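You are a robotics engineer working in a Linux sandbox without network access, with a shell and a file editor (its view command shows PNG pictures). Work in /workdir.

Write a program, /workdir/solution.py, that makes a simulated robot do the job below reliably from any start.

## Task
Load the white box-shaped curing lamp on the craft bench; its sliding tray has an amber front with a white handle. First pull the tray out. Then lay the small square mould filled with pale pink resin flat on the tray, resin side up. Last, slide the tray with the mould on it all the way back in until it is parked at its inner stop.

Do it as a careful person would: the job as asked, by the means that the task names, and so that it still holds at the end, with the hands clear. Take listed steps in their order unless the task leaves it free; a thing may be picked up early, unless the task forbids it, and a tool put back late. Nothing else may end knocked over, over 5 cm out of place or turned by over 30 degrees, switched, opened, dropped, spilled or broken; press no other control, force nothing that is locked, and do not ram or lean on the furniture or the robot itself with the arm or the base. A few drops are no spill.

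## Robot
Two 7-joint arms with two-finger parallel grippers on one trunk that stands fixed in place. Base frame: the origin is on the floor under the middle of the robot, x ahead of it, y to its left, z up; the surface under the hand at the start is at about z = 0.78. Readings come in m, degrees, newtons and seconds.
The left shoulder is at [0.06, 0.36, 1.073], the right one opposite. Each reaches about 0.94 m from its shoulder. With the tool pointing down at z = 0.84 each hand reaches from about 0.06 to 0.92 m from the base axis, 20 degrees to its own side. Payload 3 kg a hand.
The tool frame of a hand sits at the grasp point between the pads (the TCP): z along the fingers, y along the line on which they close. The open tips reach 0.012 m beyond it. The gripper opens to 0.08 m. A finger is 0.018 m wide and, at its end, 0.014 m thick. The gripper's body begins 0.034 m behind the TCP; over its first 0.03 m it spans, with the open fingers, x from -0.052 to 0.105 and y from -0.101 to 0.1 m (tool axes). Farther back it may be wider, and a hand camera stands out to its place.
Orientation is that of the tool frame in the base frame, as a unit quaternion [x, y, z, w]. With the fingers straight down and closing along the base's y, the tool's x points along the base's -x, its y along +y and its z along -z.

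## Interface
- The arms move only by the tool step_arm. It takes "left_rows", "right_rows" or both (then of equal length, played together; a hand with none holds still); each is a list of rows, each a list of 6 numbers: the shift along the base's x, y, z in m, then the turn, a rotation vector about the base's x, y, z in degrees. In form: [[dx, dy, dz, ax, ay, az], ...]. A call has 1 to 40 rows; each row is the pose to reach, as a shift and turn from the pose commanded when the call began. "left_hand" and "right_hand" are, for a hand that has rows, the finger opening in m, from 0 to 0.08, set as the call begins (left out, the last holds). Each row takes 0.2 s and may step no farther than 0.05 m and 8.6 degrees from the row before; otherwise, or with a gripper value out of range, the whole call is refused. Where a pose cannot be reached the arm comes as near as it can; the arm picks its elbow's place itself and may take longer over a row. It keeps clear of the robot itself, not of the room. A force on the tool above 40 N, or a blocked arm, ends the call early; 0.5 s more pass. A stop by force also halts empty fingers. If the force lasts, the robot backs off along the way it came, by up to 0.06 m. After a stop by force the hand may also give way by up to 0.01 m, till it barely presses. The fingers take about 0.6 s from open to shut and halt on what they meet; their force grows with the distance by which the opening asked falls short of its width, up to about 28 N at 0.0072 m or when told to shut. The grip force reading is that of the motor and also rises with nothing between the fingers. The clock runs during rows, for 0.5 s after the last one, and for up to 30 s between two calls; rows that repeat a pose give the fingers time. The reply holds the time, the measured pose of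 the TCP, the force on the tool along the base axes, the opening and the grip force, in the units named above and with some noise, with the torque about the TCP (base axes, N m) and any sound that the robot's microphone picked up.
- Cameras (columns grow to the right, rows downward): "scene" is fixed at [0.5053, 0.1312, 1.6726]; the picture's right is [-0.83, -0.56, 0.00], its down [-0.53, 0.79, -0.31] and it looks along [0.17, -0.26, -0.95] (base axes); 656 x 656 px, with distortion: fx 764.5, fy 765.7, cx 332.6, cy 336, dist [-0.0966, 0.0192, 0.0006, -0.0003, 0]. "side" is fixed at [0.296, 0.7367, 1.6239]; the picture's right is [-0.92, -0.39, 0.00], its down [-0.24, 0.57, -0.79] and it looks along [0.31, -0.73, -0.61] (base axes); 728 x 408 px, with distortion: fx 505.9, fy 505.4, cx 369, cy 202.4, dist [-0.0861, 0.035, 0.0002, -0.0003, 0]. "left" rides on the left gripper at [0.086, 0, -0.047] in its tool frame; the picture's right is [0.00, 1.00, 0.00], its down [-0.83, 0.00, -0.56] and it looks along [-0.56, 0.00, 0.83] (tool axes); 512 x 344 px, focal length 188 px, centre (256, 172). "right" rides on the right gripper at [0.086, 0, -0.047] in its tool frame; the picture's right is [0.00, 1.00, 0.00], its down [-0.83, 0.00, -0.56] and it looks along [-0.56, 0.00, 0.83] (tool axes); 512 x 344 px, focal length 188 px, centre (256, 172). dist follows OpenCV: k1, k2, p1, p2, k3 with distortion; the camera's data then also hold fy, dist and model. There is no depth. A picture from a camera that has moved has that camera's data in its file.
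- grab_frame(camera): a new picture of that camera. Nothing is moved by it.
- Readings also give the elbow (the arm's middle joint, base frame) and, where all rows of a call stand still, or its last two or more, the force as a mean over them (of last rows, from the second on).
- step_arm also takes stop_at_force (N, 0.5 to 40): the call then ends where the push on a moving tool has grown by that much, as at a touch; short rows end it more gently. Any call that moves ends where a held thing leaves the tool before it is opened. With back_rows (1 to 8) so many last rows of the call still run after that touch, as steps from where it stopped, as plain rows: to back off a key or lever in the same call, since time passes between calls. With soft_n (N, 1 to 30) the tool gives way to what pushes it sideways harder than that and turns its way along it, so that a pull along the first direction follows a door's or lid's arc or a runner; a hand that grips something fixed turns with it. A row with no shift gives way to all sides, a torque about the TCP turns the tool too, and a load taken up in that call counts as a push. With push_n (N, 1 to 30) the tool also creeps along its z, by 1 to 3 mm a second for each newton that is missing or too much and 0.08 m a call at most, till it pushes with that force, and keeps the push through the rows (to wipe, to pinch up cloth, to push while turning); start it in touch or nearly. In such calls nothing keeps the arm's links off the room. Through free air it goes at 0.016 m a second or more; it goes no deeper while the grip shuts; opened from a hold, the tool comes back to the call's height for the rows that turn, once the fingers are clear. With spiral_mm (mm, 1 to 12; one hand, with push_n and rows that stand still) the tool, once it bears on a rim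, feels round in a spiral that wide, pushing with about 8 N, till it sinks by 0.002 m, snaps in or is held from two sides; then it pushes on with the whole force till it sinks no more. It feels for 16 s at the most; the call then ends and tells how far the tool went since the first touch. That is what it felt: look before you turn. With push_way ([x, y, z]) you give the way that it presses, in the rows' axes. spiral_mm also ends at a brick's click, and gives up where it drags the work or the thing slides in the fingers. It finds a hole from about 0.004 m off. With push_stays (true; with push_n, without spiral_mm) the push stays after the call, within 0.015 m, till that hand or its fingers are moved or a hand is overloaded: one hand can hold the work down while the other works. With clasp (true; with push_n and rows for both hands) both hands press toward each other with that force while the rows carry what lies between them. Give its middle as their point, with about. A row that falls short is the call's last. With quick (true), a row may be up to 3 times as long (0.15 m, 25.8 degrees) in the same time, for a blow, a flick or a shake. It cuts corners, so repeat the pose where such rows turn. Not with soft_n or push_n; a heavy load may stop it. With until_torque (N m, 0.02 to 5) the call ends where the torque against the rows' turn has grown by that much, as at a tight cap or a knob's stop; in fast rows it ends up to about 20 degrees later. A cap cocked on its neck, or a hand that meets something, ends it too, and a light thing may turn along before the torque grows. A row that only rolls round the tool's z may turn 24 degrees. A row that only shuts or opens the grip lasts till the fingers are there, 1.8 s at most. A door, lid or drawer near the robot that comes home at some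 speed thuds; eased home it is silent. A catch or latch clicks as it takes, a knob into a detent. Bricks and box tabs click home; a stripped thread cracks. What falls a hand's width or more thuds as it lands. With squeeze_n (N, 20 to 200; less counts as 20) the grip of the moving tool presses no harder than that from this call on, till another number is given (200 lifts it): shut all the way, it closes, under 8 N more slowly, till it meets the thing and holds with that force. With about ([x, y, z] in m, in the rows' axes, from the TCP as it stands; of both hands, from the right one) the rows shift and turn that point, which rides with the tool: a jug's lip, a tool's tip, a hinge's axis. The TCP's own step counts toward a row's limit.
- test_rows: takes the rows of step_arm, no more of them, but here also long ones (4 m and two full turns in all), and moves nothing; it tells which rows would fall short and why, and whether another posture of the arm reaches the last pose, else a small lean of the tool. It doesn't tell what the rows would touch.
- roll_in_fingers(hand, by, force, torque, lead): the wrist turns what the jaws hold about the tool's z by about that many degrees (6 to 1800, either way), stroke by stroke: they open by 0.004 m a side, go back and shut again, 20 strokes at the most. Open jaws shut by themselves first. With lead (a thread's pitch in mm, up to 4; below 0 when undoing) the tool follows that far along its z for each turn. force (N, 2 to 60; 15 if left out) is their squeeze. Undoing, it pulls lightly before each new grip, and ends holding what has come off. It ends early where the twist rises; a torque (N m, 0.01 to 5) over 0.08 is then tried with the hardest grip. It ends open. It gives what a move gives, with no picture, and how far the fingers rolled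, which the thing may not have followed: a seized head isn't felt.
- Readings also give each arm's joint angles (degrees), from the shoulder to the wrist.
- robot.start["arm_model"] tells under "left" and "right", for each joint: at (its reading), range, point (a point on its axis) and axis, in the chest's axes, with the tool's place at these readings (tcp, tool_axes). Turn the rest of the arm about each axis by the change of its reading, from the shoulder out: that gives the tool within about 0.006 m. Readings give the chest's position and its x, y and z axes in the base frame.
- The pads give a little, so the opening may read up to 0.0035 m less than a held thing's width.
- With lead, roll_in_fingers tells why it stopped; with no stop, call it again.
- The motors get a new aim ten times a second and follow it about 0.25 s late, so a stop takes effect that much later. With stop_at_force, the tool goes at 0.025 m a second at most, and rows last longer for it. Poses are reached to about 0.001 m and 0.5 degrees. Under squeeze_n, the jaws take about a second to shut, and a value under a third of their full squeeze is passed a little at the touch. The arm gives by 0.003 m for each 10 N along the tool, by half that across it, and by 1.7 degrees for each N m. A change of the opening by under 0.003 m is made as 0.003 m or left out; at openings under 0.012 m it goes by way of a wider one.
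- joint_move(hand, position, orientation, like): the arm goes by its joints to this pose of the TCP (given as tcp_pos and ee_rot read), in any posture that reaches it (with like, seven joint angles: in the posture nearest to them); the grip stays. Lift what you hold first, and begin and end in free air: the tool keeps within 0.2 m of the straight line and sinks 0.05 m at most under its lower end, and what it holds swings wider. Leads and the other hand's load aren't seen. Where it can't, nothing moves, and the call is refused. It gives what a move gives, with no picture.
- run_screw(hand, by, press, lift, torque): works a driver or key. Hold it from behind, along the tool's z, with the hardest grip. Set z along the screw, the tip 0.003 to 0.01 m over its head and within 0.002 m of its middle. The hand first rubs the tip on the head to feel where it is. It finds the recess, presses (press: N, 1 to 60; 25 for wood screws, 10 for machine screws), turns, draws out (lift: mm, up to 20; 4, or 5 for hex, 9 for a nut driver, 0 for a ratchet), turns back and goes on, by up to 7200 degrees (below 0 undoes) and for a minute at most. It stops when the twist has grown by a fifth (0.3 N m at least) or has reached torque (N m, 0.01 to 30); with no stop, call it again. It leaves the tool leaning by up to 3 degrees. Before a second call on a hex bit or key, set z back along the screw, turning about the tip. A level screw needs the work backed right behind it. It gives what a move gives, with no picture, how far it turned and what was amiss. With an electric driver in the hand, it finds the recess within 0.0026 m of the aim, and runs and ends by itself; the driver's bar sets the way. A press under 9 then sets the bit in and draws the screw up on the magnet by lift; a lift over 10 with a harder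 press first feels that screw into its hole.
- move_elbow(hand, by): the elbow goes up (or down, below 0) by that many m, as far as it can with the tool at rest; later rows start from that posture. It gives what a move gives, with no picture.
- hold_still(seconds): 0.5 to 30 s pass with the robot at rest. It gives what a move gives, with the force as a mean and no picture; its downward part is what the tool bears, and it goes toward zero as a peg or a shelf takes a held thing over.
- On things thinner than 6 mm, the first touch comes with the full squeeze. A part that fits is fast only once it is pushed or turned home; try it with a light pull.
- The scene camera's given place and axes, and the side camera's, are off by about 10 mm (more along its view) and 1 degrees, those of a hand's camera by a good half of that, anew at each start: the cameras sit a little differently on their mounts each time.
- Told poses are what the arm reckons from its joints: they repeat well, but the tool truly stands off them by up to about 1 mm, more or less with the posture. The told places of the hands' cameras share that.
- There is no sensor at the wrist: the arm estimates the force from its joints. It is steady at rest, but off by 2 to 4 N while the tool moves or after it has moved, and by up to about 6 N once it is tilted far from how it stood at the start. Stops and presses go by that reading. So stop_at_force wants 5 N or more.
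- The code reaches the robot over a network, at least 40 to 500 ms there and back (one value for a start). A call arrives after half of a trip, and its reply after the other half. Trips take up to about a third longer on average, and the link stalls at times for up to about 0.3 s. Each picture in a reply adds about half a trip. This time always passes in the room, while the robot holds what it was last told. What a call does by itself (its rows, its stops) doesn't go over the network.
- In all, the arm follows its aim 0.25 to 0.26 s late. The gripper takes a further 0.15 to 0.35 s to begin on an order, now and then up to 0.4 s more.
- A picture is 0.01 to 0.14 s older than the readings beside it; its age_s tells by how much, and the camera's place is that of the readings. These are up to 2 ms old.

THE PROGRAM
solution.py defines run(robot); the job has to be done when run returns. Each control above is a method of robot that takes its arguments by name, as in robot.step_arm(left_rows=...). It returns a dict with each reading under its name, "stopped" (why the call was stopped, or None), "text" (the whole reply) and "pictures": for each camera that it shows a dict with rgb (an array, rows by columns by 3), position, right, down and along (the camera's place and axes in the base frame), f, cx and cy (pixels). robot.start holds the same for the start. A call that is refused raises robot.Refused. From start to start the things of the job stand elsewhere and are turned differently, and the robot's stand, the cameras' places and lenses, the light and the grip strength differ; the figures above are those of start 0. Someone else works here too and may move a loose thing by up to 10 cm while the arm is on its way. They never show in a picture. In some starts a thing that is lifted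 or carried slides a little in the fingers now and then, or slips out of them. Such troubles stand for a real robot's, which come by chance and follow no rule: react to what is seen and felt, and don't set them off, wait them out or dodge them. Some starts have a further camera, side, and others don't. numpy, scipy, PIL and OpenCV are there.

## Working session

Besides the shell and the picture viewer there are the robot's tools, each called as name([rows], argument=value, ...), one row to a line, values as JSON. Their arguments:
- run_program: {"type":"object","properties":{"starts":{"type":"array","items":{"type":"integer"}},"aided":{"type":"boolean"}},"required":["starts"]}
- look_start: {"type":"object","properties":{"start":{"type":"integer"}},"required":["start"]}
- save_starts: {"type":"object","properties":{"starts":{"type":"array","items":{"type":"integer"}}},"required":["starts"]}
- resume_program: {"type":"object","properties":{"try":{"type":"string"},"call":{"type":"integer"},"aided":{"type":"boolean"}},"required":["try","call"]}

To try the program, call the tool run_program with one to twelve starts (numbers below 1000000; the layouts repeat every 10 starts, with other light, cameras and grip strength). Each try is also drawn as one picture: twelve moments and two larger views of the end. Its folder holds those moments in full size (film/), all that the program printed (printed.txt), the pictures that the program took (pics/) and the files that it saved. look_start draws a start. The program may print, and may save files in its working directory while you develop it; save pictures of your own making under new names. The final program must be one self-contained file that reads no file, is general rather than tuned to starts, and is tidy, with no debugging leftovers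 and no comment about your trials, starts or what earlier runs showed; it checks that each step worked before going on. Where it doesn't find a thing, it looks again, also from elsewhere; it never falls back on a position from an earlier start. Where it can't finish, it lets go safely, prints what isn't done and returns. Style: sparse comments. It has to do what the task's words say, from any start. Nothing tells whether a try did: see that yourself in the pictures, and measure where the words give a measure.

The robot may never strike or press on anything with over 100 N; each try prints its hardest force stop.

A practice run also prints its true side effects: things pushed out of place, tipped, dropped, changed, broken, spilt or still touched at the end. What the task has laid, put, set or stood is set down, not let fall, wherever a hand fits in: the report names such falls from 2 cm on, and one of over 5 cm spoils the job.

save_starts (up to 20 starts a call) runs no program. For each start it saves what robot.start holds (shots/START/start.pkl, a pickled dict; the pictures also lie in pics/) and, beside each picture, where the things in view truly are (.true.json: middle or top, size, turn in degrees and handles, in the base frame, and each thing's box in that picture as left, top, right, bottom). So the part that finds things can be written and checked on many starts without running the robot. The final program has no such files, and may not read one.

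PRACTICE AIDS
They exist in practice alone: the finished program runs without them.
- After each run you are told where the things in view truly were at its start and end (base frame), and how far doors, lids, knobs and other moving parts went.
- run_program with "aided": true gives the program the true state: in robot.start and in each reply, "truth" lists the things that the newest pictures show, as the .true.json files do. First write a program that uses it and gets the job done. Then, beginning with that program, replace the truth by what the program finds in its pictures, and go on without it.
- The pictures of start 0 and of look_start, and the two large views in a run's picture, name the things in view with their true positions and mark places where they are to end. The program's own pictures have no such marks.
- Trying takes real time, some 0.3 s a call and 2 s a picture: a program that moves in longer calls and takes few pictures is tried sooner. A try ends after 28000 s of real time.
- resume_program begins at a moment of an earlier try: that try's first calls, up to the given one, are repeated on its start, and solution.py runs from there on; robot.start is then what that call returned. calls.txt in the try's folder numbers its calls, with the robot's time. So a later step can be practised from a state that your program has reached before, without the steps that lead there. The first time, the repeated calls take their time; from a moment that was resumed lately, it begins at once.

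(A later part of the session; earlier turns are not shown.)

run_program(starts=[21,22,24,25,26,27,28,29], aided=true)

```text
start 21: the program ran to its end; ended at 121 s after 103 calls; force stops 0; side effects: none; picture: runs/008_start21/film.png
truly, at the start (base frame, m): curing tray middle [0.894, -0.1, 0.797], slid to 0.0 (shut 0.0, open 0.115); filled resin mould middle [0.574, -0.22, 0.785], turned -136.0 degrees; heart bead board middle [0.652, 0.125, 0.783], turned -76.0 degrees; fish bead board middle [0.672, 0.025, 0.783], turned -109.0 degrees; brooch middle [0.642, -0.32, 0.785], turned -90.0 degrees; rubber stamp middle [0.645, -0.41, 0.812], turned -112.0 degrees; label roll middle [0.638, 0.27, 0.805], turned -90.0 degrees; label roll middle [0.688, 0.218, 0.805], turned -90.0 degrees; heat press heat dial middle [0.782, 0.126, 0.838], turned to 0.0 degrees (shut 0.0, open 180.0); bangle middle [0.69, -0.25, 0.786], turned -90.0 degrees; spent label roll middle [0.648, 0.338, 0.805], turned -90.0 degrees; heat press switch middle [0.774, 0.265, 0.83], turned to -0.0 degrees (shut 0.0, open 20.0); ink pad middle [0.73, -0.43, 0.787], turned -81.0 degrees; order card middle [0.69, -0.55, 0.78], turned -90.0 degrees; ultrasonic cleaner start button middle [0.814, -0.378, 0.828], slid to -0.0 (shut 0.0, open 0.002); pin back middle [0.66, 0.425, 0.786], turned -90.0 degrees
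truly, at the end (base frame, m): curing tray middle [0.894, -0.1, 0.797], slid to 0.0 (shut 0.0, open 0.115); filled resin mould middle [0.929, -0.1, 0.794], turned -89.0 degrees; fish bead board middle [0.672, 0.025, 0.783], turned -109.0 degrees; bangle middle [0.69, -0.25, 0.786], turned -90.0 degrees; uv lamp start button middle [0.895, -0.145, 0.865], slid to -0.0 (shut 0.0, open 0.002); heat press heat dial middle [0.782, 0.126, 0.838], turned to 0.0 degrees (shut 0.0, open 180.0); brooch middle [0.642, -0.32, 0.785], turned -90.0 degrees; heart bead board middle [0.652, 0.125, 0.783], turned -76.0 degrees; uv lamp middle [0.935, -0.1, 0.822], turned -90.0 degrees; ultrasonic cleaner start button middle [0.814, -0.378, 0.828], slid to -0.0 (shut 0.0, open 0.002); ultrasonic cleaner lid middle [0.894, -0.35, 0.869], turned to -0.0 degrees (shut 0.0, open 100.0); spent label roll middle [0.648, 0.338, 0.805], turned -90.0 degrees; rubber stamp middle [0.645, -0.41, 0.812], turned -112.0 degrees; label roll middle [0.688, 0.218, 0.805], turned -90.0 degrees; pin back middle [0.66, 0.425, 0.786], turned -90.0 degrees; label roll middle [0.638, 0.27, 0.805], turned -90.0 degrees
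truly, parts that move: curing tray slides from 0 (shut) to 115 (open) mm: 0 at the start, 0 to 114.3 on the way, 0 at the end; heat press heat dial turns from 0 (shut) to 180 (open) degrees: 0 at the start, 0 to 0 on the way, 0 at the end; heat press switch turns from 0 (shut) to 20 (open) degrees: -0 at the start, -0 to -0 on the way, -0 at the end; ultrasonic cleaner start button slides from 0 (shut) to 2 (open) mm: -0 at the start, -0 to -0 on the way, -0 at the end; ultrasonic cleaner lid turns from 0 (shut) to 100 (open) degrees: -0 at the start, -0 to -0 on the way, -0 at the end; uv lamp start button slides from 0 (shut) to 2 (open) mm: -0 at the start, -0 to -0 on the way, -0 at the end
Trying again: stopped in row 5 (right hand): the held thing left the tool; the commanded pose is now the measured one
Done.

start 22: the program ran to its end; ended at 108 s after 80 calls; force stops 0; side effects: none; picture: runs/008_start22/film.png
truly, at the start (base frame, m): curing tray middle [0.894, 0.0, 0.797], slid to 0.0 (shut 0.0, open 0.115); filled resin mould middle [0.58, -0.082, 0.785], turned -47.0 degrees; heart bead board middle [0.652, 0.225, 0.783], turned -76.0 degrees; fish bead board middle [0.672, 0.125, 0.783], turned -109.0 degrees; heat press heat dial middle [0.782, 0.226, 0.838], turned to 0.0 degrees (shut 0.0, open 180.0); label roll middle [0.688, 0.318, 0.805], turned -90.0 degrees; brooch middle [0.642, -0.22, 0.785], turned -90.0 degrees; rubber stamp middle [0.645, -0.31, 0.812], turned -112.0 degrees; label roll middle [0.638, 0.37, 0.805], turned -90.0 degrees; bangle middle [0.69, -0.15, 0.786], turned -90.0 degrees; heat press switch middle [0.774, 0.365, 0.83], turned to -0.0 degrees (shut 0.0, open 20.0); ink pad middle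 [0.73, -0.33, 0.787], turned -81.0 degrees; spent label roll middle [0.648, 0.438, 0.805], turned -90.0 degrees; ultrasonic cleaner start button middle [0.814, -0.278, 0.828], slid to -0.0 (shut 0.0, open 0.002); heat press middle [0.883, 0.29, 0.821], turned -90.0 degrees; order card middle [0.69, -0.45, 0.78], turned -90.0 degrees
truly, at the end (base frame, m): curing tray middle [0.897, 0.0, 0.797], slid to -0.0 (shut 0.0, open 0.115); filled resin mould middle [0.931, -0.001, 0.794], turned 0.0 degrees; fish bead board middle [0.672, 0.125, 0.783], turned -109.0 degrees; bangle middle [0.69, -0.15, 0.786], turned -90.0 degrees; uv lamp start button middle [0.898, -0.045, 0.865], slid to -0.0 (shut 0.0, open 0.002); heat press heat dial middle [0.782, 0.226, 0.838], turned to 0.0 degrees (shut 0.0, open 180.0); brooch middle [0.642, -0.22, 0.785], turned -90.0 degrees; heart bead board middle [0.652, 0.225, 0.783], turned -76.0 degrees; uv lamp middle [0.938, 0.0, 0.822], turned -90.0 degrees; label roll middle [0.638, 0.37, 0.805], turned -90.0 degrees; spent label roll middle [0.648, 0.438, 0.805], turned -90.0 degrees; ultrasonic cleaner start button middle [0.814, -0.278, 0.828], slid to -0.0 (shut 0.0, open 0.002); ultrasonic cleaner lid middle [0.894, -0.25, 0.869], turned to -0.0 degrees (shut 0.0, open 100.0); rubber stamp middle [0.645, -0.31, 0.812], turned -112.0 degrees; label roll middle [0.688, 0.318, 0.805], turned -90.0 degrees; ultrasonic cleaner middle [0.89, -0.25, 0.823], turned -90.0 degrees
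truly, parts that move: curing tray slides from 0 (shut) to 115 (open) mm: 0 at the start, 0 to 114.6 on the way, -0 at the end; heat press heat dial turns from 0 (shut) to 180 (open) degrees: 0 at the start, 0 to 0 on the way, 0 at the end; heat press switch turns from 0 (shut) to 20 (open) degrees: -0 at the start, -0 to -0 on the way, -0 at the end; ultrasonic cleaner start button slides from 0 (shut) to 2 (open) mm: -0 at the start, -0 to -0 on the way, -0 at the end; ultrasonic cleaner lid turns from 0 (shut) to 100 (open) degrees: -0 at the start, -0 to -0 on the way, -0 at the end; press lever turns from 0 (shut) to 32 (open) degrees: -0 at the start, -0 to -0 on the way, -0 at the end; calculator clear key slides from 0 (shut) to 2 (open) mm: -0 at the start, -0 to -0 on the way, -0 at the end; uv lamp start button slides from 0 (shut) to 2 (open) mm: -0 at the start, -0 to -0 on the way, -0 at the end
Done.

start 24: the program ran to its end; ended at 145 s after 97 calls; force stops 0; side effects: none; picture: runs/008_start24/film.png
truly, at the start (base frame, m): curing tray middle [0.894, -0.05, 0.797], slid to 0.0 (shut 0.0, open 0.115); filled resin mould middle [0.463, -0.143, 0.785], turned -78.0 degrees; heart bead board middle [0.652, 0.175, 0.783], turned -76.0 degrees; fish bead board middle [0.672, 0.075, 0.783], turned -109.0 degrees; label roll middle [0.688, 0.268, 0.805], turned -90.0 degrees; heat press heat dial middle [0.782, 0.176, 0.838], turned to 0.0 degrees (shut 0.0, open 180.0); label roll middle [0.638, 0.32, 0.805], turned -90.0 degrees; heat press switch middle [0.774, 0.315, 0.83], turned to -0.0 degrees (shut 0.0, open 20.0); spent label roll middle [0.648, 0.388, 0.805], turned -90.0 degrees; rubber stamp middle [0.645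, -0.36, 0.812], turned -112.0 degrees; brooch middle [0.642, -0.27, 0.785], turned -90.0 degrees; heat press middle [0.883, 0.24, 0.821], turned -90.0 degrees; bangle middle [0.69, -0.2, 0.786], turned -90.0 degrees; ink pad middle [0.73, -0.38, 0.787], turned -81.0 degrees; pin back middle [0.66, 0.475, 0.786], turned -90.0 degrees; ultrasonic cleaner start button middle [0.814, -0.328, 0.828], slid to -0.0 (shut 0.0, open 0.002)
truly, at the end (base frame, m): curing tray middle [0.895, -0.05, 0.797], slid to 0.0 (shut 0.0, open 0.115); filled resin mould middle [0.928, -0.05, 0.794], turned -90.0 degrees; fish bead board middle [0.672, 0.075, 0.783], turned -109.0 degrees; bangle middle [0.69, -0.2, 0.786], turned -90.0 degrees; uv lamp start button middle [0.896, -0.095, 0.865], slid to -0.0 (shut 0.0, open 0.002); heat press heat dial middle [0.782, 0.176, 0.838], turned to 0.0 degrees (shut 0.0, open 180.0); brooch middle [0.642, -0.27, 0.785], turned -90.0 degrees; heart bead board middle [0.652, 0.175, 0.783], turned -76.0 degrees; uv lamp middle [0.936, -0.05, 0.822], turned -90.0 degrees; spent label roll middle [0.648, 0.388, 0.805], turned -90.0 degrees; ultrasonic cleaner start button middle [0.814, -0.328, 0.828], slid to -0.0 (shut 0.0, open 0.002); ultrasonic cleaner lid middle [0.894, -0.3, 0.869], turned to -0.0 degrees (shut 0.0, open 100.0); label roll middle [0.638, 0.32, 0.805], turned -90.0 degrees; rubber stamp middle [0.645, -0.36, 0.812], turned -112.0 degrees; label roll middle [0.688, 0.268, 0.805], turned -90.0 degrees; pin back middle [0.66, 0.475, 0.786], turned -90.0 degrees
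truly, parts that move: curing tray slides from 0 (shut) to 115 (open) mm: 0 at the start, 0 to 114.5 on the way, 0 at the end; heat press heat dial turns from 0 (shut) to 180 (open) degrees: 0 at the start, 0 to 0 on the way, 0 at the end; heat press switch turns from 0 (shut) to 20 (open) degrees: -0 at the start, -0 to -0 on the way, -0 at the end; ultrasonic cleaner start button slides from 0 (shut) to 2 (open) mm: -0 at the start, -0 to -0 on the way, -0 at the end; ultrasonic cleaner lid turns from 0 (shut) to 100 (open) degrees: -0 at the start, -0 to -0 on the way, -0 at the end; uv lamp start button slides from 0 (shut) to 2 (open) mm: -0 at the start, -0 to -0 on the way, -0 at the end
Trying again: the mould is not where it was
Done.

start 25: the program ran to its end; ended at 99 s after 80 calls; force stops 0; side effects: none; picture: runs/008_start25/film.png
truly, at the start (base frame, m): curing tray middle [0.894, -0.05, 0.797], slid to 0.0 (shut 0.0, open 0.115); filled resin mould middle [0.605, -0.101, 0.785], turned 58.0 degrees; rubber stamp middle [0.645, -0.36, 0.812], turned -112.0 degrees; brooch middle [0.642, -0.27, 0.785], turned -90.0 degrees; heart bead board middle [0.652, 0.175, 0.783], turned -76.0 degrees; bangle middle [0.69, -0.2, 0.786], turned -90.0 degrees; fish bead board middle [0.672, 0.075, 0.783], turned -109.0 degrees; label roll middle [0.688, 0.268, 0.805], turned -90.0 degrees; label roll middle [0.638, 0.32, 0.805], turned -90.0 degrees; ink pad middle [0.73, -0.38, 0.787], turned -81.0 degrees; heat press heat dial middle [0.782, 0.176, 0.838], turned to 0.0 degrees (shut 0.0, open 180.0); ultrasonic cleaner start button middle [0.814, -0.328, 0.828], slid to -0.0 (shut 0.0, open 0.002); order card middle [0.69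, -0.5, 0.78], turned -90.0 degrees; spent label roll middle [0.648, 0.388, 0.805], turned -90.0 degrees; heat press switch middle [0.774, 0.315, 0.83], turned to -0.0 degrees (shut 0.0, open 20.0); ultrasonic cleaner lid middle [0.894, -0.3, 0.869], turned to -0.0 degrees (shut 0.0, open 100.0)
truly, at the end (base frame, m): curing tray middle [0.896, -0.049, 0.797], slid to 0.0 (shut 0.0, open 0.115); filled resin mould middle [0.93, -0.05, 0.794], turned 89.0 degrees; fish bead board middle [0.672, 0.075, 0.783], turned -109.0 degrees; bangle middle [0.69, -0.2, 0.786], turned -90.0 degrees; uv lamp start button middle [0.896, -0.094, 0.865], slid to -0.0 (shut 0.0, open 0.002); heat press heat dial middle [0.782, 0.176, 0.838], turned to 0.0 degrees (shut 0.0, open 180.0); heart bead board middle [0.652, 0.175, 0.783], turned -76.0 degrees; brooch middle [0.642, -0.27, 0.785], turned -90.0 degrees; uv lamp middle [0.937, -0.05, 0.822], turned -91.0 degrees; spent label roll middle [0.648, 0.388, 0.805], turned -90.0 degrees; ultrasonic cleaner start button middle [0.814, -0.328, 0.828], slid to -0.0 (shut 0.0, open 0.002); label roll middle [0.638, 0.32, 0.805], turned -90.0 degrees; ultrasonic cleaner lid middle [0.894, -0.3, 0.869], turned to -0.0 degrees (shut 0.0, open 100.0); label roll middle [0.688, 0.268, 0.805], turned -90.0 degrees; rubber stamp middle [0.645, -0.36, 0.812], turned -112.0 degrees; pin back middle [0.66, 0.475, 0.786], turned -90.0 degrees
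truly, parts that move: curing tray slides from 0 (shut) to 115 (open) mm: 0 at the start, 0 to 114.3 on the way, 0 at the end; heat press heat dial turns from 0 (shut) to 180 (open) degrees: 0 at the start, 0 to 0 on the way, 0 at the end; ultrasonic cleaner start button slides from 0 (shut) to 2 (open) mm: -0 at the start, -0 to -0 on the way, -0 at the end; heat press switch turns from 0 (shut) to 20 (open) degrees: -0 at the start, -0 to -0 on the way, -0 at the end; ultrasonic cleaner lid turns from 0 (shut) to 100 (open) degrees: -0 at the start, -0 to -0 on the way, -0 at the end; press lever turns from 0 (shut) to 32 (open) degrees: -0 at the start, -0 to -0 on the way, -0 at the end; uv lamp start button slides from 0 (shut) to 2 (open) mm: -0 at the start, -0 to -0 on the way, -0 at the end
Done.

start 26: the program ran to its end; ended at 103 s after 78 calls; force stops 0; side effects: none; picture: runs/008_start26/film.png
truly, at the start (base frame, m): curing tray middle [0.894, -0.1, 0.797], slid to 0.0 (shut 0.0, open 0.115); filled resin mould middle [0.565, -0.213, 0.785], turned 93.0 degrees; curing tray bed top [0.915, -0.1, 0.789], turned -90.0 degrees; rubber stamp middle [0.645, -0.41, 0.812], turned -112.0 degrees; brooch middle [0.642, -0.32, 0.785], turned -90.0 degrees; label roll middle [0.688, 0.218, 0.805], turned -90.0 degrees; heat press heat dial middle [0.782, 0.126, 0.838], turned to 0.0 degrees (shut 0.0, open 180.0); label roll middle [0.638, 0.27, 0.805], turned -90.0 degrees; heart bead board middle [0.652, 0.125, 0.783], turned -76.0 degrees; heat press switch middle [0.774, 0.265, 0.83], turned to -0.0 degrees (shut 0.0, open 20.0); bangle middle [0.69, -0.25, 0.786], turned -90.0 degrees; fish bead board middle [0.672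, 0.025, 0.783], turned -109.0 degrees; spent label roll middle [0.648, 0.338, 0.805], turned -90.0 degrees; ink pad middle [0.73, -0.43, 0.787], turned -81.0 degrees; order card middle [0.69, -0.55, 0.78], turned -90.0 degrees; ultrasonic cleaner start button middle [0.814, -0.378, 0.828], slid to -0.0 (shut 0.0, open 0.002)
truly, at the end (base frame, m): curing tray middle [0.894, -0.099, 0.797], slid to 0.0 (shut 0.0, open 0.115); filled resin mould middle [0.929, -0.099, 0.794], turned 89.0 degrees; curing tray bed top [0.915, -0.099, 0.789], turned -91.0 degrees; fish bead board middle [0.672, 0.025, 0.783], turned -109.0 degrees; bangle middle [0.69, -0.25, 0.786], turned -90.0 degrees; uv lamp start button middle [0.895, -0.144, 0.865], slid to -0.0 (shut 0.0, open 0.002); heat press heat dial middle [0.782, 0.126, 0.838], turned to 0.0 degrees (shut 0.0, open 180.0); heart bead board middle [0.652, 0.125, 0.783], turned -76.0 degrees; brooch middle [0.642, -0.32, 0.785], turned -90.0 degrees; uv lamp middle [0.935, -0.1, 0.822], turned -91.0 degrees; ultrasonic cleaner start button middle [0.814, -0.378, 0.828], slid to -0.0 (shut 0.0, open 0.002); spent label roll middle [0.648, 0.338, 0.805], turned -90.0 degrees; ultrasonic cleaner lid middle [0.894, -0.35, 0.869], turned to -0.0 degrees (shut 0.0, open 100.0); label roll middle [0.688, 0.218, 0.805], turned -90.0 degrees; press lever middle [0.783, 0.53, 0.996], turned to -0.0 degrees (shut 0.0, open 32.0); pin back middle [0.66, 0.425, 0.786], turned -90.0 degrees
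truly, parts that move: curing tray slides from 0 (shut) to 115 (open) mm: 0 at the start, 0 to 115 on the way, 0 at the end; heat press heat dial turns from 0 (shut) to 180 (open) degrees: 0 at the start, 0 to 0 on the way, 0 at the end; heat press switch turns from 0 (shut) to 20 (open) degrees: -0 at the start, -0 to -0 on the way, -0 at the end; ultrasonic cleaner start button slides from 0 (shut) to 2 (open) mm: -0 at the start, -0 to -0 on the way, -0 at the end; press lever turns from 0 (shut) to 32 (open) degrees: -0 at the start, -0 to -0 on the way, -0 at the end; ultrasonic cleaner lid turns from 0 (shut) to 100 (open) degrees: -0 at the start, -0 to -0 on the way, -0 at the end; uv lamp start button slides from 0 (shut) to 2 (open) mm: -0 at the start, -0 to -0 on the way, -0 at the end
Done.

start 27: the program ran to its end; ended at 124 s after 79 calls; force stops 0; side effects: none; picture: runs/008_start27/film.png
truly, at the start (base frame, m): curing tray middle [0.894, -0.1, 0.797], slid to 0.0 (shut 0.0, open 0.115); filled resin mould middle [0.465, -0.121, 0.785], turned -124.0 degrees; brooch middle [0.642, -0.32, 0.785], turned -90.0 degrees; label roll middle [0.638, 0.27, 0.805], turned -90.0 degrees; rubber stamp middle [0.645, -0.41, 0.812], turned -112.0 degrees; label roll middle [0.688, 0.218, 0.805], turned -90.0 degrees; bangle middle [0.69, -0.25, 0.786], turned -90.0 degrees; heart bead board middle [0.652, 0.125, 0.783], turned -76.0 degrees; spent label roll middle [0.648, 0.338, 0.805], turned -90.0 degrees; fish bead board middle [0.672, 0.025, 0.783], turned -109.0 degrees; heat press heat dial middle [0.782, 0.126, 0.838], turned to 0.0 degrees (shut 0.0, open 180.0); heat press switch middle [0.774, 0.265, 0.83],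 turned to -0.0 degrees (shut 0.0, open 20.0); ink pad middle [0.73, -0.43, 0.787], turned -81.0 degrees; ultrasonic cleaner start button middle [0.814, -0.378, 0.828], slid to -0.0 (shut 0.0, open 0.002); pin back middle [0.66, 0.425, 0.786], turned -90.0 degrees; order card middle [0.69, -0.55, 0.78], turned -90.0 degrees
truly, at the end (base frame, m): curing tray middle [0.893, -0.1, 0.797], slid to 0.0 (shut 0.0, open 0.115); filled resin mould middle [0.927, -0.1, 0.794], turned -90.0 degrees; fish bead board middle [0.672, 0.025, 0.783], turned -109.0 degrees; bangle middle [0.69, -0.25, 0.786], turned -90.0 degrees; uv lamp start button middle [0.894, -0.145, 0.865], slid to -0.0 (shut 0.0, open 0.002); heat press heat dial middle [0.782, 0.126, 0.838], turned to 0.0 degrees (shut 0.0, open 180.0); heart bead board middle [0.652, 0.125, 0.783], turned -76.0 degrees; brooch middle [0.642, -0.32, 0.785], turned -90.0 degrees; uv lamp middle [0.934, -0.1, 0.822], turned -90.0 degrees; ultrasonic cleaner start button middle [0.814, -0.378, 0.828], slid to -0.0 (shut 0.0, open 0.002); spent label roll middle [0.648, 0.338, 0.805], turned -90.0 degrees; ultrasonic cleaner lid middle [0.894, -0.35, 0.869], turned to -0.0 degrees (shut 0.0, open 100.0); press lever middle [0.783, 0.53, 0.996], turned to -0.0 degrees (shut 0.0, open 32.0); label roll middle [0.688, 0.218, 0.805], turned -90.0 degrees; rubber stamp middle [0.645, -0.41, 0.812], turned -112.0 degrees; pin back middle [0.66, 0.425, 0.786], turned -90.0 degrees
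truly, parts that move: curing tray slides from 0 (shut) to 115 (open) mm: 0 at the start, 0 to 114.6 on the way, 0 at the end; heat press heat dial turns from 0 (shut) to 180 (open) degrees: 0 at the start, 0 to 0 on the way, 0 at the end; heat press switch turns from 0 (shut) to 20 (open) degrees: -0 at the start, -0 to -0 on the way, -0 at the end; ultrasonic cleaner start button slides from 0 (shut) to 2 (open) mm: -0 at the start, -0 to -0 on the way, -0 at the end; press lever turns from 0 (shut) to 32 (open) degrees: -0 at the start, -0 to -0 on the way, -0 at the end; ultrasonic cleaner lid turns from 0 (shut) to 100 (open) degrees: -0 at the start, -0 to -0 on the way, -0 at the end; uv lamp start button slides from 0 (shut) to 2 (open) mm: -0 at the start, -0 to -0 on the way, -0 at the end
Done.

start 28: the program ran to its end; ended at 435 s after 337 calls; force stops 0; side effects: uv lamp was pushed out of place; picture: runs/008_start28/film.png
truly, at the start (base frame, m): curing tray middle [0.944, -0.05, 0.797], slid to 0.0 (shut 0.0, open 0.115); filled resin mould middle [0.554, -0.043, 0.785], turned -21.0 degrees; heart bead board middle [0.702, 0.175, 0.783], turned -76.0 degrees; label roll middle [0.738, 0.268, 0.805], turned -90.0 degrees; label roll middle [0.688, 0.32, 0.805], turned -90.0 degrees; fish bead board middle [0.722, 0.075, 0.783], turned -109.0 degrees; heat press heat dial middle [0.832, 0.176, 0.838], turned to 0.0 degrees (shut 0.0, open 180.0); spent label roll middle [0.698, 0.388, 0.805], turned -90.0 degrees; heat press switch middle [0.824, 0.315, 0.83], turned to -0.0 degrees (shut 0.0, open 20.0); brooch middle [0.692, -0.27, 0.785], turned -90.0 degrees; rubber stamp middle [0.695, -0.36, 0.812], turned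 -112.0 degrees; bangle middle [0.74, -0.2, 0.786], turned -90.0 degrees; pin back middle [0.71, 0.475, 0.786], turned -90.0 degrees; heat press middle [0.933, 0.24, 0.821], turned -90.0 degrees; ink pad middle [0.78, -0.38, 0.787], turned -81.0 degrees; ultrasonic cleaner start button middle [0.864, -0.328, 0.828], slid to -0.0 (shut 0.0, open 0.002)
truly, at the end (base frame, m): curing tray middle [0.973, -0.087, 0.797], slid to 0.0051 (shut 0.0, open 0.115); filled resin mould middle [1.006, -0.088, 0.794], turned -4.0 degrees; bangle middle [0.74, -0.2, 0.786], turned -90.0 degrees; fish bead board middle [0.722, 0.075, 0.783], turned -109.0 degrees; uv lamp start button middle [0.977, -0.132, 0.865], slid to -0.0 (shut 0.0, open 0.002); brooch middle [0.692, -0.27, 0.785], turned -90.0 degrees; heat press heat dial middle [0.832, 0.176, 0.838], turned to 0.0 degrees (shut 0.0, open 180.0); uv lamp middle [1.019, -0.089, 0.822], turned -93.0 degrees; ultrasonic cleaner lid middle [0.944, -0.3, 0.869], turned to -0.0 degrees (shut 0.0, open 100.0); ultrasonic cleaner start button middle [0.864, -0.328, 0.828], slid to -0.0 (shut 0.0, open 0.002); heart bead board middle [0.702, 0.175, 0.783], turned -76.0 degrees; ultrasonic cleaner middle [0.94, -0.3, 0.823], turned -90.0 degrees; rubber stamp middle [0.695, -0.36, 0.812], turned -112.0 degrees; ink pad middle [0.78, -0.38, 0.787], turned -81.0 degrees; bead jar middle [1.02, -0.11, 1.237], turned -118.0 degrees; bead jar middle [1.023, -0.019, 1.237], turned -93.0 degrees
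truly, parts that move: curing tray slides from 0 (shut) to 115 (open) mm: 0 at the start, 0 to 111.2 on the way, 5.1 at the end; heat press heat dial turns from 0 (shut) to 180 (open) degrees: 0 at the start, 0 to 0 on the way, 0 at the end; heat press switch turns from 0 (shut) to 20 (open) degrees: -0 at the start, -0 to -0 on the way, -0 at the end; ultrasonic cleaner start button slides from 0 (shut) to 2 (open) mm: -0 at the start, -0 to -0 on the way, -0 at the end; press lever turns from 0 (shut) to 32 (open) degrees: -0 at the start, -0 to -0 on the way, -0 at the end; ultrasonic cleaner lid turns from 0 (shut) to 100 (open) degrees: -0 at the start, -0 to -0 on the way, -0 at the end; uv lamp start button slides from 0 (shut) to 2 (open) mm: -0 at the start, -0 to -0 on the way, -0 at the end
Not done.

start 29: the program ran to its end; ended at 102 s after 80 calls; force stops 0; side effects: none; picture: runs/008_start29/film.png
truly, at the start (base frame, m): curing tray middle [0.894, 0.0, 0.797], slid to 0.0 (shut 0.0, open 0.115); filled resin mould middle [0.545, -0.102, 0.785], turned 113.0 degrees; rubber stamp middle [0.645, -0.31, 0.812], turned -112.0 degrees; brooch middle [0.642, -0.22, 0.785], turned -90.0 degrees; ink pad middle [0.73, -0.33, 0.787], turned -81.0 degrees; ultrasonic cleaner start button middle [0.814, -0.278, 0.828], slid to -0.0 (shut 0.0, open 0.002); bangle middle [0.69, -0.15, 0.786], turned -90.0 degrees; order card middle [0.69, -0.45, 0.78], turned -90.0 degrees; ultrasonic cleaner lid middle [0.894, -0.25, 0.869], turned to -0.0 degrees (shut 0.0, open 100.0); heart bead board middle [0.652, 0.225, 0.783], turned -76.0 degrees; label roll middle [0.688, 0.318, 0.805], turned -90.0 degrees; label roll middle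 [0.638, 0.37, 0.805], turned -90.0 degrees; heat press heat dial middle [0.782, 0.226, 0.838], turned to 0.0 degrees (shut 0.0, open 180.0); ultrasonic cleaner middle [0.89, -0.25, 0.823], turned -90.0 degrees; fish bead board middle [0.672, 0.125, 0.783], turned -109.0 degrees; calculator clear key middle [0.639, -0.567, 0.798], slid to -0.0 (shut 0.0, open 0.002)
truly, at the end (base frame, m): curing tray middle [0.893, 0.001, 0.797], slid to -0.0 (shut 0.0, open 0.115); filled resin mould middle [0.926, 0.001, 0.794], turned 90.0 degrees; fish bead board middle [0.672, 0.125, 0.783], turned -109.0 degrees; bangle middle [0.69, -0.15, 0.786], turned -90.0 degrees; uv lamp start button middle [0.894, -0.044, 0.865], slid to -0.0 (shut 0.0, open 0.002); heat press heat dial middle [0.782, 0.226, 0.838], turned to 0.0 degrees (shut 0.0, open 180.0); heart bead board middle [0.652, 0.225, 0.783], turned -76.0 degrees; brooch middle [0.642, -0.22, 0.785], turned -90.0 degrees; uv lamp middle [0.934, 0.001, 0.822], turned -90.0 degrees; label roll middle [0.638, 0.37, 0.805], turned -90.0 degrees; spent label roll middle [0.648, 0.438, 0.805], turned -90.0 degrees; ultrasonic cleaner start button middle [0.814, -0.278, 0.828], slid to -0.0 (shut 0.0, open 0.002); ultrasonic cleaner lid middle [0.894, -0.25, 0.869], turned to -0.0 degrees (shut 0.0, open 100.0); label roll middle [0.688, 0.318, 0.805], turned -90.0 degrees; rubber stamp middle [0.645, -0.31, 0.812], turned -112.0 degrees; ultrasonic cleaner middle [0.89, -0.25, 0.823], turned -90.0 degrees
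truly, parts that move: curing tray slides from 0 (shut) to 115 (open) mm: 0 at the start, 0 to 114.2 on the way, -0 at the end; ultrasonic cleaner start button slides from 0 (shut) to 2 (open) mm: -0 at the start, -0 to -0 on the way, -0 at the end; ultrasonic cleaner lid turns from 0 (shut) to 100 (open) degrees: -0 at the start, -0 to -0 on the way, -0 at the end; heat press heat dial turns from 0 (shut) to 180 (open) degrees: 0 at the start, 0 to 0 on the way, 0 at the end; calculator clear key slides from 0 (shut) to 2 (open) mm: -0 at the start, -0 to -0 on the way, -0 at the end; calculator one key slides from 0 (shut) to 2 (open) mm: -0 at the start, -0 to -0 on the way, -0 at the end; calculator four key slides from 0 (shut) to 2 (open) mm: -0 at the start, -0 to -0 on the way, -0 at the end; calculator seven key slides from 0 (shut) to 2 (open) mm: -0 at the start, -0 to -0 on the way, -0 at the end
Done.
```

```bash
cd /workdir; grep -v "  shot\|test " runs/008_start28/log.txt | sed 's/M\[[^]]*\] [-0-9.]* t[0-9]* //; s/ mount.*//' | cut -c1-170 | sed -n '5,112p'
```

```text
  > survey_lamp  H [ 0.8824 -0.05    0.8104] yaw -0.57 open 0.0
14.2 hover_at_handle [0.8518, -0.0497, 0.8512] F [-0.8, -2.0, -0.8] g 0.0799 T0.0 [0.881, -0.05, 0.81] L[0.985, -0.05, 0.822] -90.0 
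  > hover_at_handle  H [ 0.882 -0.051  0.811] yaw -0.32 open 0.1
16.6 slide_tray [0.8863, -0.0515, 0.812] F [-1.8, -1.0, 1.6] g 0.0799 T0.0 [0.881, -0.05, 0.81] L[0.985, -0.05, 0.822] -90.0 
17.6 slide_tray [0.8862, -0.0508, 0.8135] F [-0.4, -1.4, -0.7] g 0.0799 T0.0 [0.881, -0.05, 0.81] L[0.985, -0.05, 0.822] -90.0 
19.8 grip [0.886, -0.0513, 0.8132] F [-1.0, -4.3, 0.2] g 0.0592 T-0.0 [0.881, -0.05, 0.81] L[0.985, -0.05, 0.822] -90.0 
21.0 slide_tray [0.886, -0.0512, 0.8132] F [-1.8, -5.0, 1.6] g 0.0592 T-0.0 [0.881, -0.05, 0.81] L[0.985, -0.05, 0.822] -90.0 
22.8 slide_tray [0.8723, -0.051, 0.8132] F [4.0, -4.0, -0.8] g 0.0588 T0.0126 [0.867, -0.05, 0.81] L[0.984, -0.05, 0.822] -90.0 
  > follow_lamp 0.0009510000402795996 H [ 0.8685 -0.0504  0.8105] yaw -0.37 open 12.9
26.2 slide_tray [0.8421, -0.0504, 0.8122] F [2.0, -2.3, 2.0] g 0.0588 T0.025 [0.837, -0.049, 0.81] L[0.966, -0.051, 0.822] -91.0 
  > follow_lamp 0.018232797080880256 H [ 0.8383 -0.05    0.811 ] yaw -0.97 open 24.9
27.5 slide_tray [0.8416, -0.0504, 0.8121] F [2.7, -2.0, 1.8] g 0.0588 T0.025 [0.837, -0.049, 0.81] L[0.966, -0.051, 0.822] -91.0 
29.1 slide_tray [0.8323, -0.0505, 0.8116] F [5.0, -2.5, 2.7] g 0.0588 T0.0253 [0.828, -0.049, 0.81] L[0.957, -0.051, 0.822] -91.0 
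  > follow_lamp 0.009103726214210657 H [ 0.8289 -0.0489  0.811 ] yaw -1.31 open 25.1
30.6 slide_tray [0.8319, -0.0505, 0.8116] F [5.5, -2.2, 4.1] g 0.0588 T0.0253 [0.828, -0.049, 0.81] L[0.957, -0.051, 0.822] -91.0 
32.1 slide_tray [0.8227, -0.0503, 0.8111] F [2.6, -3.1, 3.3] g 0.0588 T0.0258 [0.819, -0.049, 0.81] L[0.948, -0.052, 0.822] -91.0 
  > follow_lamp 0.008711390492678028 H [ 0.8199 -0.0495  0.811 ] yaw -1.56 open 25.5
33.6 slide_tray [0.8218, -0.0503, 0.8109] F [2.2, -1.6, 3.9] g 0.0588 T0.0259 [0.818, -0.049, 0.81] L[0.948, -0.052, 0.822] -91.0 
35.1 slide_tray [0.8121, -0.0499, 0.8107] F [3.6, -3.0, 3.5] g 0.0588 T0.0326 [0.808, -0.048, 0.81] L[0.945, -0.052, 0.822] -92.0 
  > follow_lamp 0.002711394332830285 H [ 0.8092 -0.0493  0.8113] yaw -1.75 open 32.5
36.5 slide_tray [0.812, -0.0499, 0.8107] F [3.6, -2.2, 5.1] g 0.0588 T0.0326 [0.808, -0.048, 0.81] L[0.945, -0.052, 0.822] -92.0 
38.1 slide_tray [0.8029, -0.0497, 0.8108] F [3.2, -4.0, 3.9] g 0.0588 T0.0415 [0.799, -0.048, 0.81] L[0.944, -0.052, 0.822] -91.0 
  > follow_lamp 0.0003088993070863109 H [ 0.8001 -0.0489  0.8113] yaw -1.70 open 41.3
41.3 slide_tray [0.7727, -0.0489, 0.81] F [4.1, -1.9, 3.9] g 0.0588 T0.07 [0.769, -0.048, 0.809] L[0.943, -0.052, 0.822] -92.0 
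  > follow_lamp 0.0013870179049148626 H [ 0.7698 -0.0482  0.8104] yaw -1.72 open 70.2
44.5 slide_tray [0.7425, -0.0489, 0.8088] F [4.6, -3.5, 2.3] g 0.0588 T0.0855 [0.739, -0.047, 0.81] L[0.928, -0.054, 0.822] -92.0 
  > follow_lamp 0.01662842300713038 H [ 0.74   -0.0465  0.8108] yaw -1.92 open 83.7
46.9 slide_tray [0.7416, -0.0483, 0.8121] F [-0.4, -2.6, 0.7] g 0.0585 T0.0856 [0.738, -0.047, 0.813] L[0.928, -0.054, 0.823] -92.0 
49.1 grip [0.7408, -0.0472, 0.8131] F [1.1, -2.1, -1.5] g 0.0795 T0.0856 [0.743, -0.047, 0.81] L[0.933, -0.055, 0.822] -92.0 
50.7 let_go [0.7113, -0.046, 0.8537] F [0.1, -1.7, 0.5] g 0.0795 T0.0856 [0.743, -0.047, 0.81] L[0.933, -0.055, 0.822] -92.0 
51.9 rise_to [0.711, -0.0467, 0.8804] F [-0.9, -2.2, -1.6] g 0.0795 T0.0856 [0.743, -0.047, 0.81] L[0.933, -0.055, 0.822] -92.0 
53.2 survey_lamp [0.7032, -0.0454, 0.9201] F [-1.3, -1.8, -1.3] g 0.0795 T0.0856 [0.743, -0.047, 0.81] L[0.933, -0.055, 0.822] -92.0 
  > survey_lamp  H [ 0.7444 -0.0473  0.8105] yaw -2.63 open 85.8
55.0 hover_at_handle [0.7141, -0.0446, 0.8517] F [-1.7, -3.1, -0.5] g 0.0795 T0.0856 [0.743, -0.047, 0.81] L[0.933, -0.055, 0.822] -92.0 
  > hover_at_handle  H [ 0.7443 -0.0476  0.8113] yaw -2.57 open 85.8
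57.4 slide_tray [0.7479, -0.0489, 0.8127] F [-1.3, -2.3, 0.0] g 0.0795 T0.0856 [0.743, -0.047, 0.81] L[0.933, -0.055, 0.822] -92.0 
58.5 slide_tray [0.7485, -0.0479, 0.8134] F [-0.4, -0.6, 0.0] g 0.0795 T0.0856 [0.743, -0.047, 0.81] L[0.933, -0.055, 0.822] -92.0 
60.7 grip [0.7488, -0.0478, 0.8136] F [-1.2, -1.9, -0.1] g 0.0592 T0.0856 [0.743, -0.047, 0.81] L[0.933, -0.055, 0.822] -92.0 
62.7 slide_tray [0.7489, -0.0473, 0.8107] F [-3.2, -3.5, 6.3] g 0.0592 T0.0855 [0.743, -0.046, 0.807] L[0.932, -0.055, 0.824] -93.0 
64.5 slide_tray [0.7351, -0.0473, 0.8098] F [3.6, -1.1, 3.8] g 0.0588 T0.0925 [0.73, -0.046, 0.807] L[0.925, -0.057, 0.824] -93.0 
  > follow_lamp 0.009489093982480393 H [ 0.7306 -0.0449  0.8116] yaw -2.98 open 90.1
66.9 slide_tray [0.7342, -0.0471, 0.8125] F [1.6, -3.3, -1.3] g 0.0588 T0.0927 [0.729, -0.046, 0.81] L[0.925, -0.058, 0.822] -93.0 
69.1 grip [0.7332, -0.047, 0.8137] F [-0.8, -2.0, -0.9] g 0.0799 T0.0927 [0.729, -0.046, 0.81] L[0.926, -0.058, 0.822] -93.0 
70.4 let_go [0.7031, -0.0448, 0.8537] F [0.2, -2.1, -0.5] g 0.0799 T0.0927 [0.729, -0.046, 0.81] L[0.926, -0.058, 0.822] -93.0 
71.6 rise_to [0.7039, -0.0453, 0.8814] F [-0.7, -1.8, -0.4] g 0.0799 T0.0927 [0.729, -0.046, 0.81] L[0.926, -0.058, 0.822] -93.0 
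72.9 survey_lamp [0.6995, -0.0434, 0.9221] F [-0.3, -2.3, -0.3] g 0.0799 T0.0927 [0.729, -0.046, 0.81] L[0.926, -0.058, 0.822] -93.0 
  > survey_lamp  H [ 0.7307 -0.0467  0.8105] yaw -3.61 open 92.9
74.8 hover_at_handle [0.701, -0.0453, 0.8504] F [-0.3, -1.3, -0.5] g 0.0799 T0.0927 [0.729, -0.046, 0.81] L[0.926, -0.058, 0.822] -93.0 
  > hover_at_handle  H [ 0.7307 -0.0469  0.8116] yaw -3.54 open 93.0
77.0 slide_tray [0.7345, -0.0457, 0.8132] F [-1.7, -1.1, 0.7] g 0.0799 T0.0927 [0.729, -0.046, 0.81] L[0.926, -0.058, 0.822] -93.0 
78.0 slide_tray [0.7342, -0.0479, 0.8139] F [-0.9, -2.2, 0.5] g 0.0799 T0.0927 [0.729, -0.046, 0.81] L[0.926, -0.058, 0.822] -93.0 
79.0 slide_tray [0.7353, -0.048, 0.8137] F [-2.0, -1.6, -0.4] g 0.0799 T0.0927 [0.73, -0.046, 0.81] L[0.926, -0.058, 0.822] -93.0 
81.2 grip [0.7355, -0.0477, 0.8135] F [-1.8, -1.6, 0.1] g 0.0592 T0.0927 [0.73, -0.047, 0.81] L[0.926, -0.058, 0.822] -93.0 
83.1 slide_tray [0.7353, -0.047, 0.8103] F [-1.7, -2.8, 6.6] g 0.0592 T0.0927 [0.73, -0.046, 0.807] L[0.926, -0.058, 0.824] -94.0 
84.9 slide_tray [0.7218, -0.0462, 0.8091] F [2.7, -2.3, 3.6] g 0.0588 T0.1013 [0.717, -0.045, 0.806] L[0.921, -0.059, 0.824] -94.0 
  > follow_lamp 0.0005810642030888297 H [ 0.7175 -0.0438  0.8119] yaw -3.84 open 105.9
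86.5 slide_tray [0.7175, -0.0463, 0.8091] F [3.8, -1.5, 2.3] g 0.0588 T0.1043 [0.712, -0.045, 0.806] L[0.92, -0.06, 0.824] -94.0 
  > follow_lamp 0.001269712213270312 H [ 0.7132 -0.0436  0.8119] yaw -3.83 open 108.9
88.9 slide_tray [0.7125, -0.0461, 0.8088] F [3.4, -3.1, 2.1] g 0.0588 T0.1083 [0.707, -0.045, 0.806] L[0.919, -0.06, 0.824] -94.0 
  > follow_lamp 0.0014375400708699845 H [ 0.7083 -0.0431  0.8124] yaw -4.17 open 112.5
90.5 slide_tray [0.7103, -0.0457, 0.809] F [3.4, -2.5, 2.5] g 0.0588 T0.1103 [0.705, -0.044, 0.806] L[0.919, -0.06, 0.824] -94.0 
  > follow_lamp 0.0002898288365509724 H [ 0.7062 -0.0431  0.8128] yaw -4.15 open 114.4
93.0 slide_tray [0.7093, -0.0456, 0.8123] F [2.2, -2.1, -1.3] g 0.0588 T0.1112 [0.704, -0.044, 0.81] L[0.919, -0.06, 0.822] -94.0 
95.2 grip [0.7082, -0.0453, 0.8135] F [0.0, -0.8, -1.6] g 0.0799 T0.1112 [0.71, -0.046, 0.81] L[0.925, -0.061, 0.822] -94.0 
96.7 let_go [0.6782, -0.0439, 0.8537] F [-1.6, -2.3, -1.7] g 0.0799 T0.1112 [0.71, -0.046, 0.81] L[0.925, -0.061, 0.822] -94.0 
97.8 rise_to [0.6785, -0.0443, 0.8817] F [-1.0, -1.9, 0.0] g 0.0799 T0.1112 [0.71, -0.046, 0.81] L[0.925, -0.061, 0.822] -94.0 
99.0 survey_lamp [0.6992, -0.0419, 0.9242] F [-1.4, -2.6, -0.2] g 0.0799 T0.1112 [0.71, -0.046, 0.81] L[0.925, -0.061, 0.822] -94.0 
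  > survey_lamp  H [ 0.7112 -0.0464  0.8104] yaw -4.27 open 111.9
101.8 find_mould [0.5067, -0.0328, 0.9498] F [0.1, -1.7, -1.0] g 0.0799 T0.1112 [0.71, -0.046, 0.81] L[0.925, -0.061, 0.822] -94.0 
  > measure_mould (array([ 0.5554, -0.0431,  0.7804, -0.3666]), True)
  > plan_grasp (20, np.float64(-0.3665627097579443), 0.0050000000000000044)
104.4 pick_mould [0.5132, -0.026, 0.8669] F [-1.0, -1.2, 0.0] g 0.0799 T0.1112 [0.71, -0.046, 0.81] L[0.925, -0.061, 0.822] -94.0 
  > measure_mould (array([ 0.5553, -0.0433,  0.7804, -0.366 ]), True)
106.1 pick_mould [0.5599, -0.0457, 0.8263] F [-0.1, -1.0, -0.3] g 0.0799 T0.1112 [0.71, -0.046, 0.81] L[0.925, -0.061, 0.822] -94.0 
  > measure_mould (array([ 0.5551, -0.0434,  0.7804, -0.3717]), True)
107.7 pick_mould [0.5597, -0.045, 0.8112] F [-0.7, -2.3, 0.3] g 0.0799 T0.1112 [0.71, -0.046, 0.81] L[0.925, -0.061, 0.822] -94.0 
110.2 lower_to [0.5606, -0.0454, 0.7971] F [-0.3, -2.0, 1.7] g 0.0799 T0.1112 [0.71, -0.046, 0.81] L[0.925, -0.061, 0.822] -94.0 
113.2 grip [0.5607, -0.0454, 0.797] F [-0.4, -2.3, 0.2] g 0.0466 T0.1112 [0.71, -0.046, 0.81] L[0.925, -0.061, 0.822] -94.0 
114.6 lay_mould [0.56, -0.0454, 0.8167] F [-0.1, -1.6, -1.2] g 0.0466 T0.1112 [0.71, -0.046, 0.81] L[0.925, -0.061, 0.822] -94.0 
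116.4 carry [0.6517, -0.0426, 0.8171] F [-0.5, -0.8, 0.3] g 0.0466 T0.1112 [0.71, -0.046, 0.81] L[0.925, -0.061, 0.822] -94.0 
118.0 carry [0.6759, -0.0424, 0.8648] F [0.2, -0.2, -1.0] g 0.0466 T0.1112 [0.71, -0.046, 0.81] L[0.925, -0.061, 0.822] -94.0 
120.6 carry [0.8125, -0.0554, 0.8659] F [-1.8, -1.9, -0.5] g 0.0466 T0.1112 [0.71, -0.046, 0.81] L[0.925, -0.061, 0.822] -94.0 
122.8 carry [0.812, -0.0541, 0.8177] F [0.0, -0.4, 0.9] g 0.0466 T0.1112 [0.71, -0.046, 0.81] L[0.925, -0.061, 0.822] -94.0 
125.0 lower_to [0.8131, -0.0541, 0.8062] F [-2.7, -1.2, 4.3] g 0.0466 T0.1112 [0.71, -0.046, 0.81] L[0.925, -0.061, 0.822] -94.0 
127.1 grip [0.813, -0.0543, 0.8049] F [-0.1, -2.0, 0.7] g 0.0696 T0.1112 [0.71, -0.046, 0.81] L[0.925, -0.061, 0.822] -94.0 
128.7 let_go [0.8129, -0.0537, 0.8594] F [-0.2, -2.6, -1.8] g 0.0696 T0.1112 [0.71, -0.046, 0.81] L[0.925, -0.061, 0.822] -94.0 
129.9 rise_to [0.8127, -0.0547, 0.8813] F [0.2, -1.1, 0.7] g 0.0696 T0.1112 [0.71, -0.046, 0.81] L[0.925, -0.061, 0.822] -94.0 
131.6 survey_lamp [0.7025, -0.0458, 0.9202] F [-1.8, -1.9, -0.7] g 0.0795 T0.1112 [0.71, -0.046, 0.81] L[0.925, -0.061, 0.822] -94.0 
  > survey_lamp  H [ 0.7118 -0.0465  0.8106] yaw -4.26 open 111.3
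  > measure_mould (array([ 0.8076, -0.0535,  0.7896, -0.0689]), True)
  > mould_on_tray [ 0.8076 -0.0535  0.7896 -0.0689]
133.6 hover_at_handle [0.6815, -0.0441, 0.8513] F [-0.3, -1.3, 0.2] g 0.0795 T0.1112 [0.71, -0.046, 0.81] L[0.925, -0.061, 0.822] -94.0 
  > hover_at_handle  H [ 0.7119 -0.0464  0.8113] yaw -4.20 open 111.4
136.0 slide_tray [0.7159, -0.0471, 0.8126] F [-1.1, -2.6, 0.5] g 0.0795 T0.1112 [0.711, -0.046, 0.81] L[0.925, -0.061, 0.822] -94.0 
137.0 slide_tray [0.7161, -0.0461, 0.8134] F [-0.3, -2.7, -0.9] g 0.0795 T0.1112 [0.711, -0.046, 0.81] L[0.925, -0.061, 0.822] -94.0 
139.3 grip [0.7161, -0.0462, 0.8135] F [-0.2, -2.6, -0.8] g 0.0592 T0.1112 [0.711, -0.045, 0.81] L[0.926, -0.061, 0.822] -94.0 
141.3 slide_tray [0.7157, -0.0461, 0.81] F [-2.0, -1.5, 4.0] g 0.0592 T0.1112 [0.711, -0.045, 0.806] L[0.925, -0.061, 0.824] -94.0 
143.1 slide_tray [0.7304, -0.0471, 0.8094] F [-4.7, -0.7, 4.5] g 0.0588 T0.1111 [0.725, -0.046, 0.807] L[0.939, -0.063, 0.823] -95.0 
  > follow_lamp -0.015277398545636037 H [ 0.7263 -0.0465  0.8079] yaw -4.85 open 111.9
144.8 slide_tray [0.732, -0.0469, 0.8096] F [-3.6, -1.5, 4.0] g 0.0588 T0.1111 [0.727, -0.045, 0.808] L[0.941, -0.064, 0.823] -95.0 
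147.6 slide_tray [0.7328, -0.0477, 0.8135] F [0.3, -1.1, -0.8] g 0.0588 T0.1111 [0.728, -0.046, 0.812] L[0.942, -0.064, 0.822] -95.0 
150.5 grip [0.7328, -0.0479, 0.813] F [-0.2, -1.4, -0.1] g 0.0799 T0.1111 [0.729, -0.047, 0.81] L[0.943, -0.064, 0.822] -95.0 
151.8 let_go [0.7029, -0.0454, 0.8535] F [1.0, -2.5, -1.2] g 0.0799 T0.1111 [0.729, -0.047, 0.81] L[0.943, -0.064, 0.822] -95.0 
152.8 hover_at_handle [0.6965, -0.0432, 0.8483] F [-0.7, -3.3, 0.3] g 0.0799 T0.1111 [0.729, -0.047, 0.81] L[0.943, -0.064, 0.822] -95.0 
  > hover_at_handle  H [ 0.7285 -0.0456  0.8001] yaw -5.36 open 112.9
154.4 rise_to [0.6966, -0.0441, 0.8695] F [-1.4, -2.7, -0.9] g 0.0799 T0.1111 [0.729, -0.047, 0.81] L[0.943, -0.064, 0.822] -95.0 
155.6 survey_lamp [0.7203, -0.0443, 0.9104] F [-1.0, -1.7, -1.3] g 0.0799 T0.1111 [0.729, -0.047, 0.81] L[0.943, -0.064, 0.822] -95.0 
157.2 survey_lamp [0.7205, -0.0448, 0.9491] F [-0.7, -2.3, -1.1] g 0.0799 T0.1111 [0.729, -0.047, 0.81] L[0.943, -0.064, 0.822] -95.0 
```

```bash
cd /workdir; grep -B8 -A5 "left the tool" runs/008_start21/log.txt | cut -c1-150
```

```text
  > measure_mould (array([ 0.5742, -0.2211,  0.7802, -0.8106]), True)
44.2 pick_mould [0.578, -0.2244, 0.8275] F [2.9, -0.3, -0.2] g 0.0799 M[0.574, -0.22, 0.785] -136.0 t0 T0.1143 [0.715, -0.1, 0.81] L[0.934, -0.1, 0.82
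  shot 11 pick_mould right
  > measure_mould (array([ 0.5742, -0.221 ,  0.7802, -0.8149]), True)
45.5 pick_mould [0.5776, -0.2253, 0.8095] F [4.3, 0.4, 1.8] g 0.0799 M[0.574, -0.22, 0.785] -136.0 t0 T0.1143 [0.715, -0.1, 0.81] L[0.934, -0.1, 0.822
47.5 lower_to [0.5776, -0.2242, 0.7971] F [3.1, 0.5, 2.3] g 0.0799 M[0.574, -0.22, 0.785] -136.0 t0 T0.1143 [0.715, -0.1, 0.81] L[0.934, -0.1, 0.822] 
51.6 grip [0.5777, -0.2242, 0.7971] F [2.8, 0.6, 2.1] g 0.0462 M[0.574, -0.22, 0.786] -137.0 t0 T0.1143 [0.715, -0.1, 0.81] L[0.934, -0.1, 0.822] -90.
52.8 lay_mould [0.5773, -0.2237, 0.8167] F [3.6, 0.8, -0.3] g 0.0462 M[0.574, -0.219, 0.805] -137.0 t0 T0.1143 [0.715, -0.1, 0.81] L[0.934, -0.1, 0.82
54.6 carry [0.6225, -0.1529, 0.8169] F [1.7, 1.1, 1.1] g 0.0271 M[0.592, -0.191, 0.785] -128.0 t0 T0.1143 [0.715, -0.1, 0.81] L[0.934, -0.1, 0.822] -9
57.0 grip [0.6226, -0.1528, 0.8169] F [2.2, 1.1, 1.1] g 0.0696 M[0.592, -0.191, 0.785] -128.0 t0 T0.1143 [0.715, -0.1, 0.81] L[0.934, -0.1, 0.822] -90
58.4 let_go [0.6224, -0.1529, 0.8713] F [2.3, -0.9, -0.6] g 0.0696 M[0.592, -0.191, 0.785] -128.0 t0 T0.1143 [0.715, -0.1, 0.81] L[0.934, -0.1, 0.822]
59.1 rise_to [0.6223, -0.1527, 0.8803] F [2.1, -1.3, -0.3] g 0.0696 M[0.592, -0.191, 0.785] -128.0 t0 T0.1143 [0.715, -0.1, 0.81] L[0.934, -0.1, 0.822
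61.0 survey_lamp [0.7103, -0.1, 0.9202] F [0.8, -0.2, -0.1] g 0.0795 M[0.592, -0.191, 0.785] -128.0 t0 T0.1143 [0.715, -0.1, 0.81] L[0.934, -0.1, 0.82
  shot 12 survey_lamp right
```

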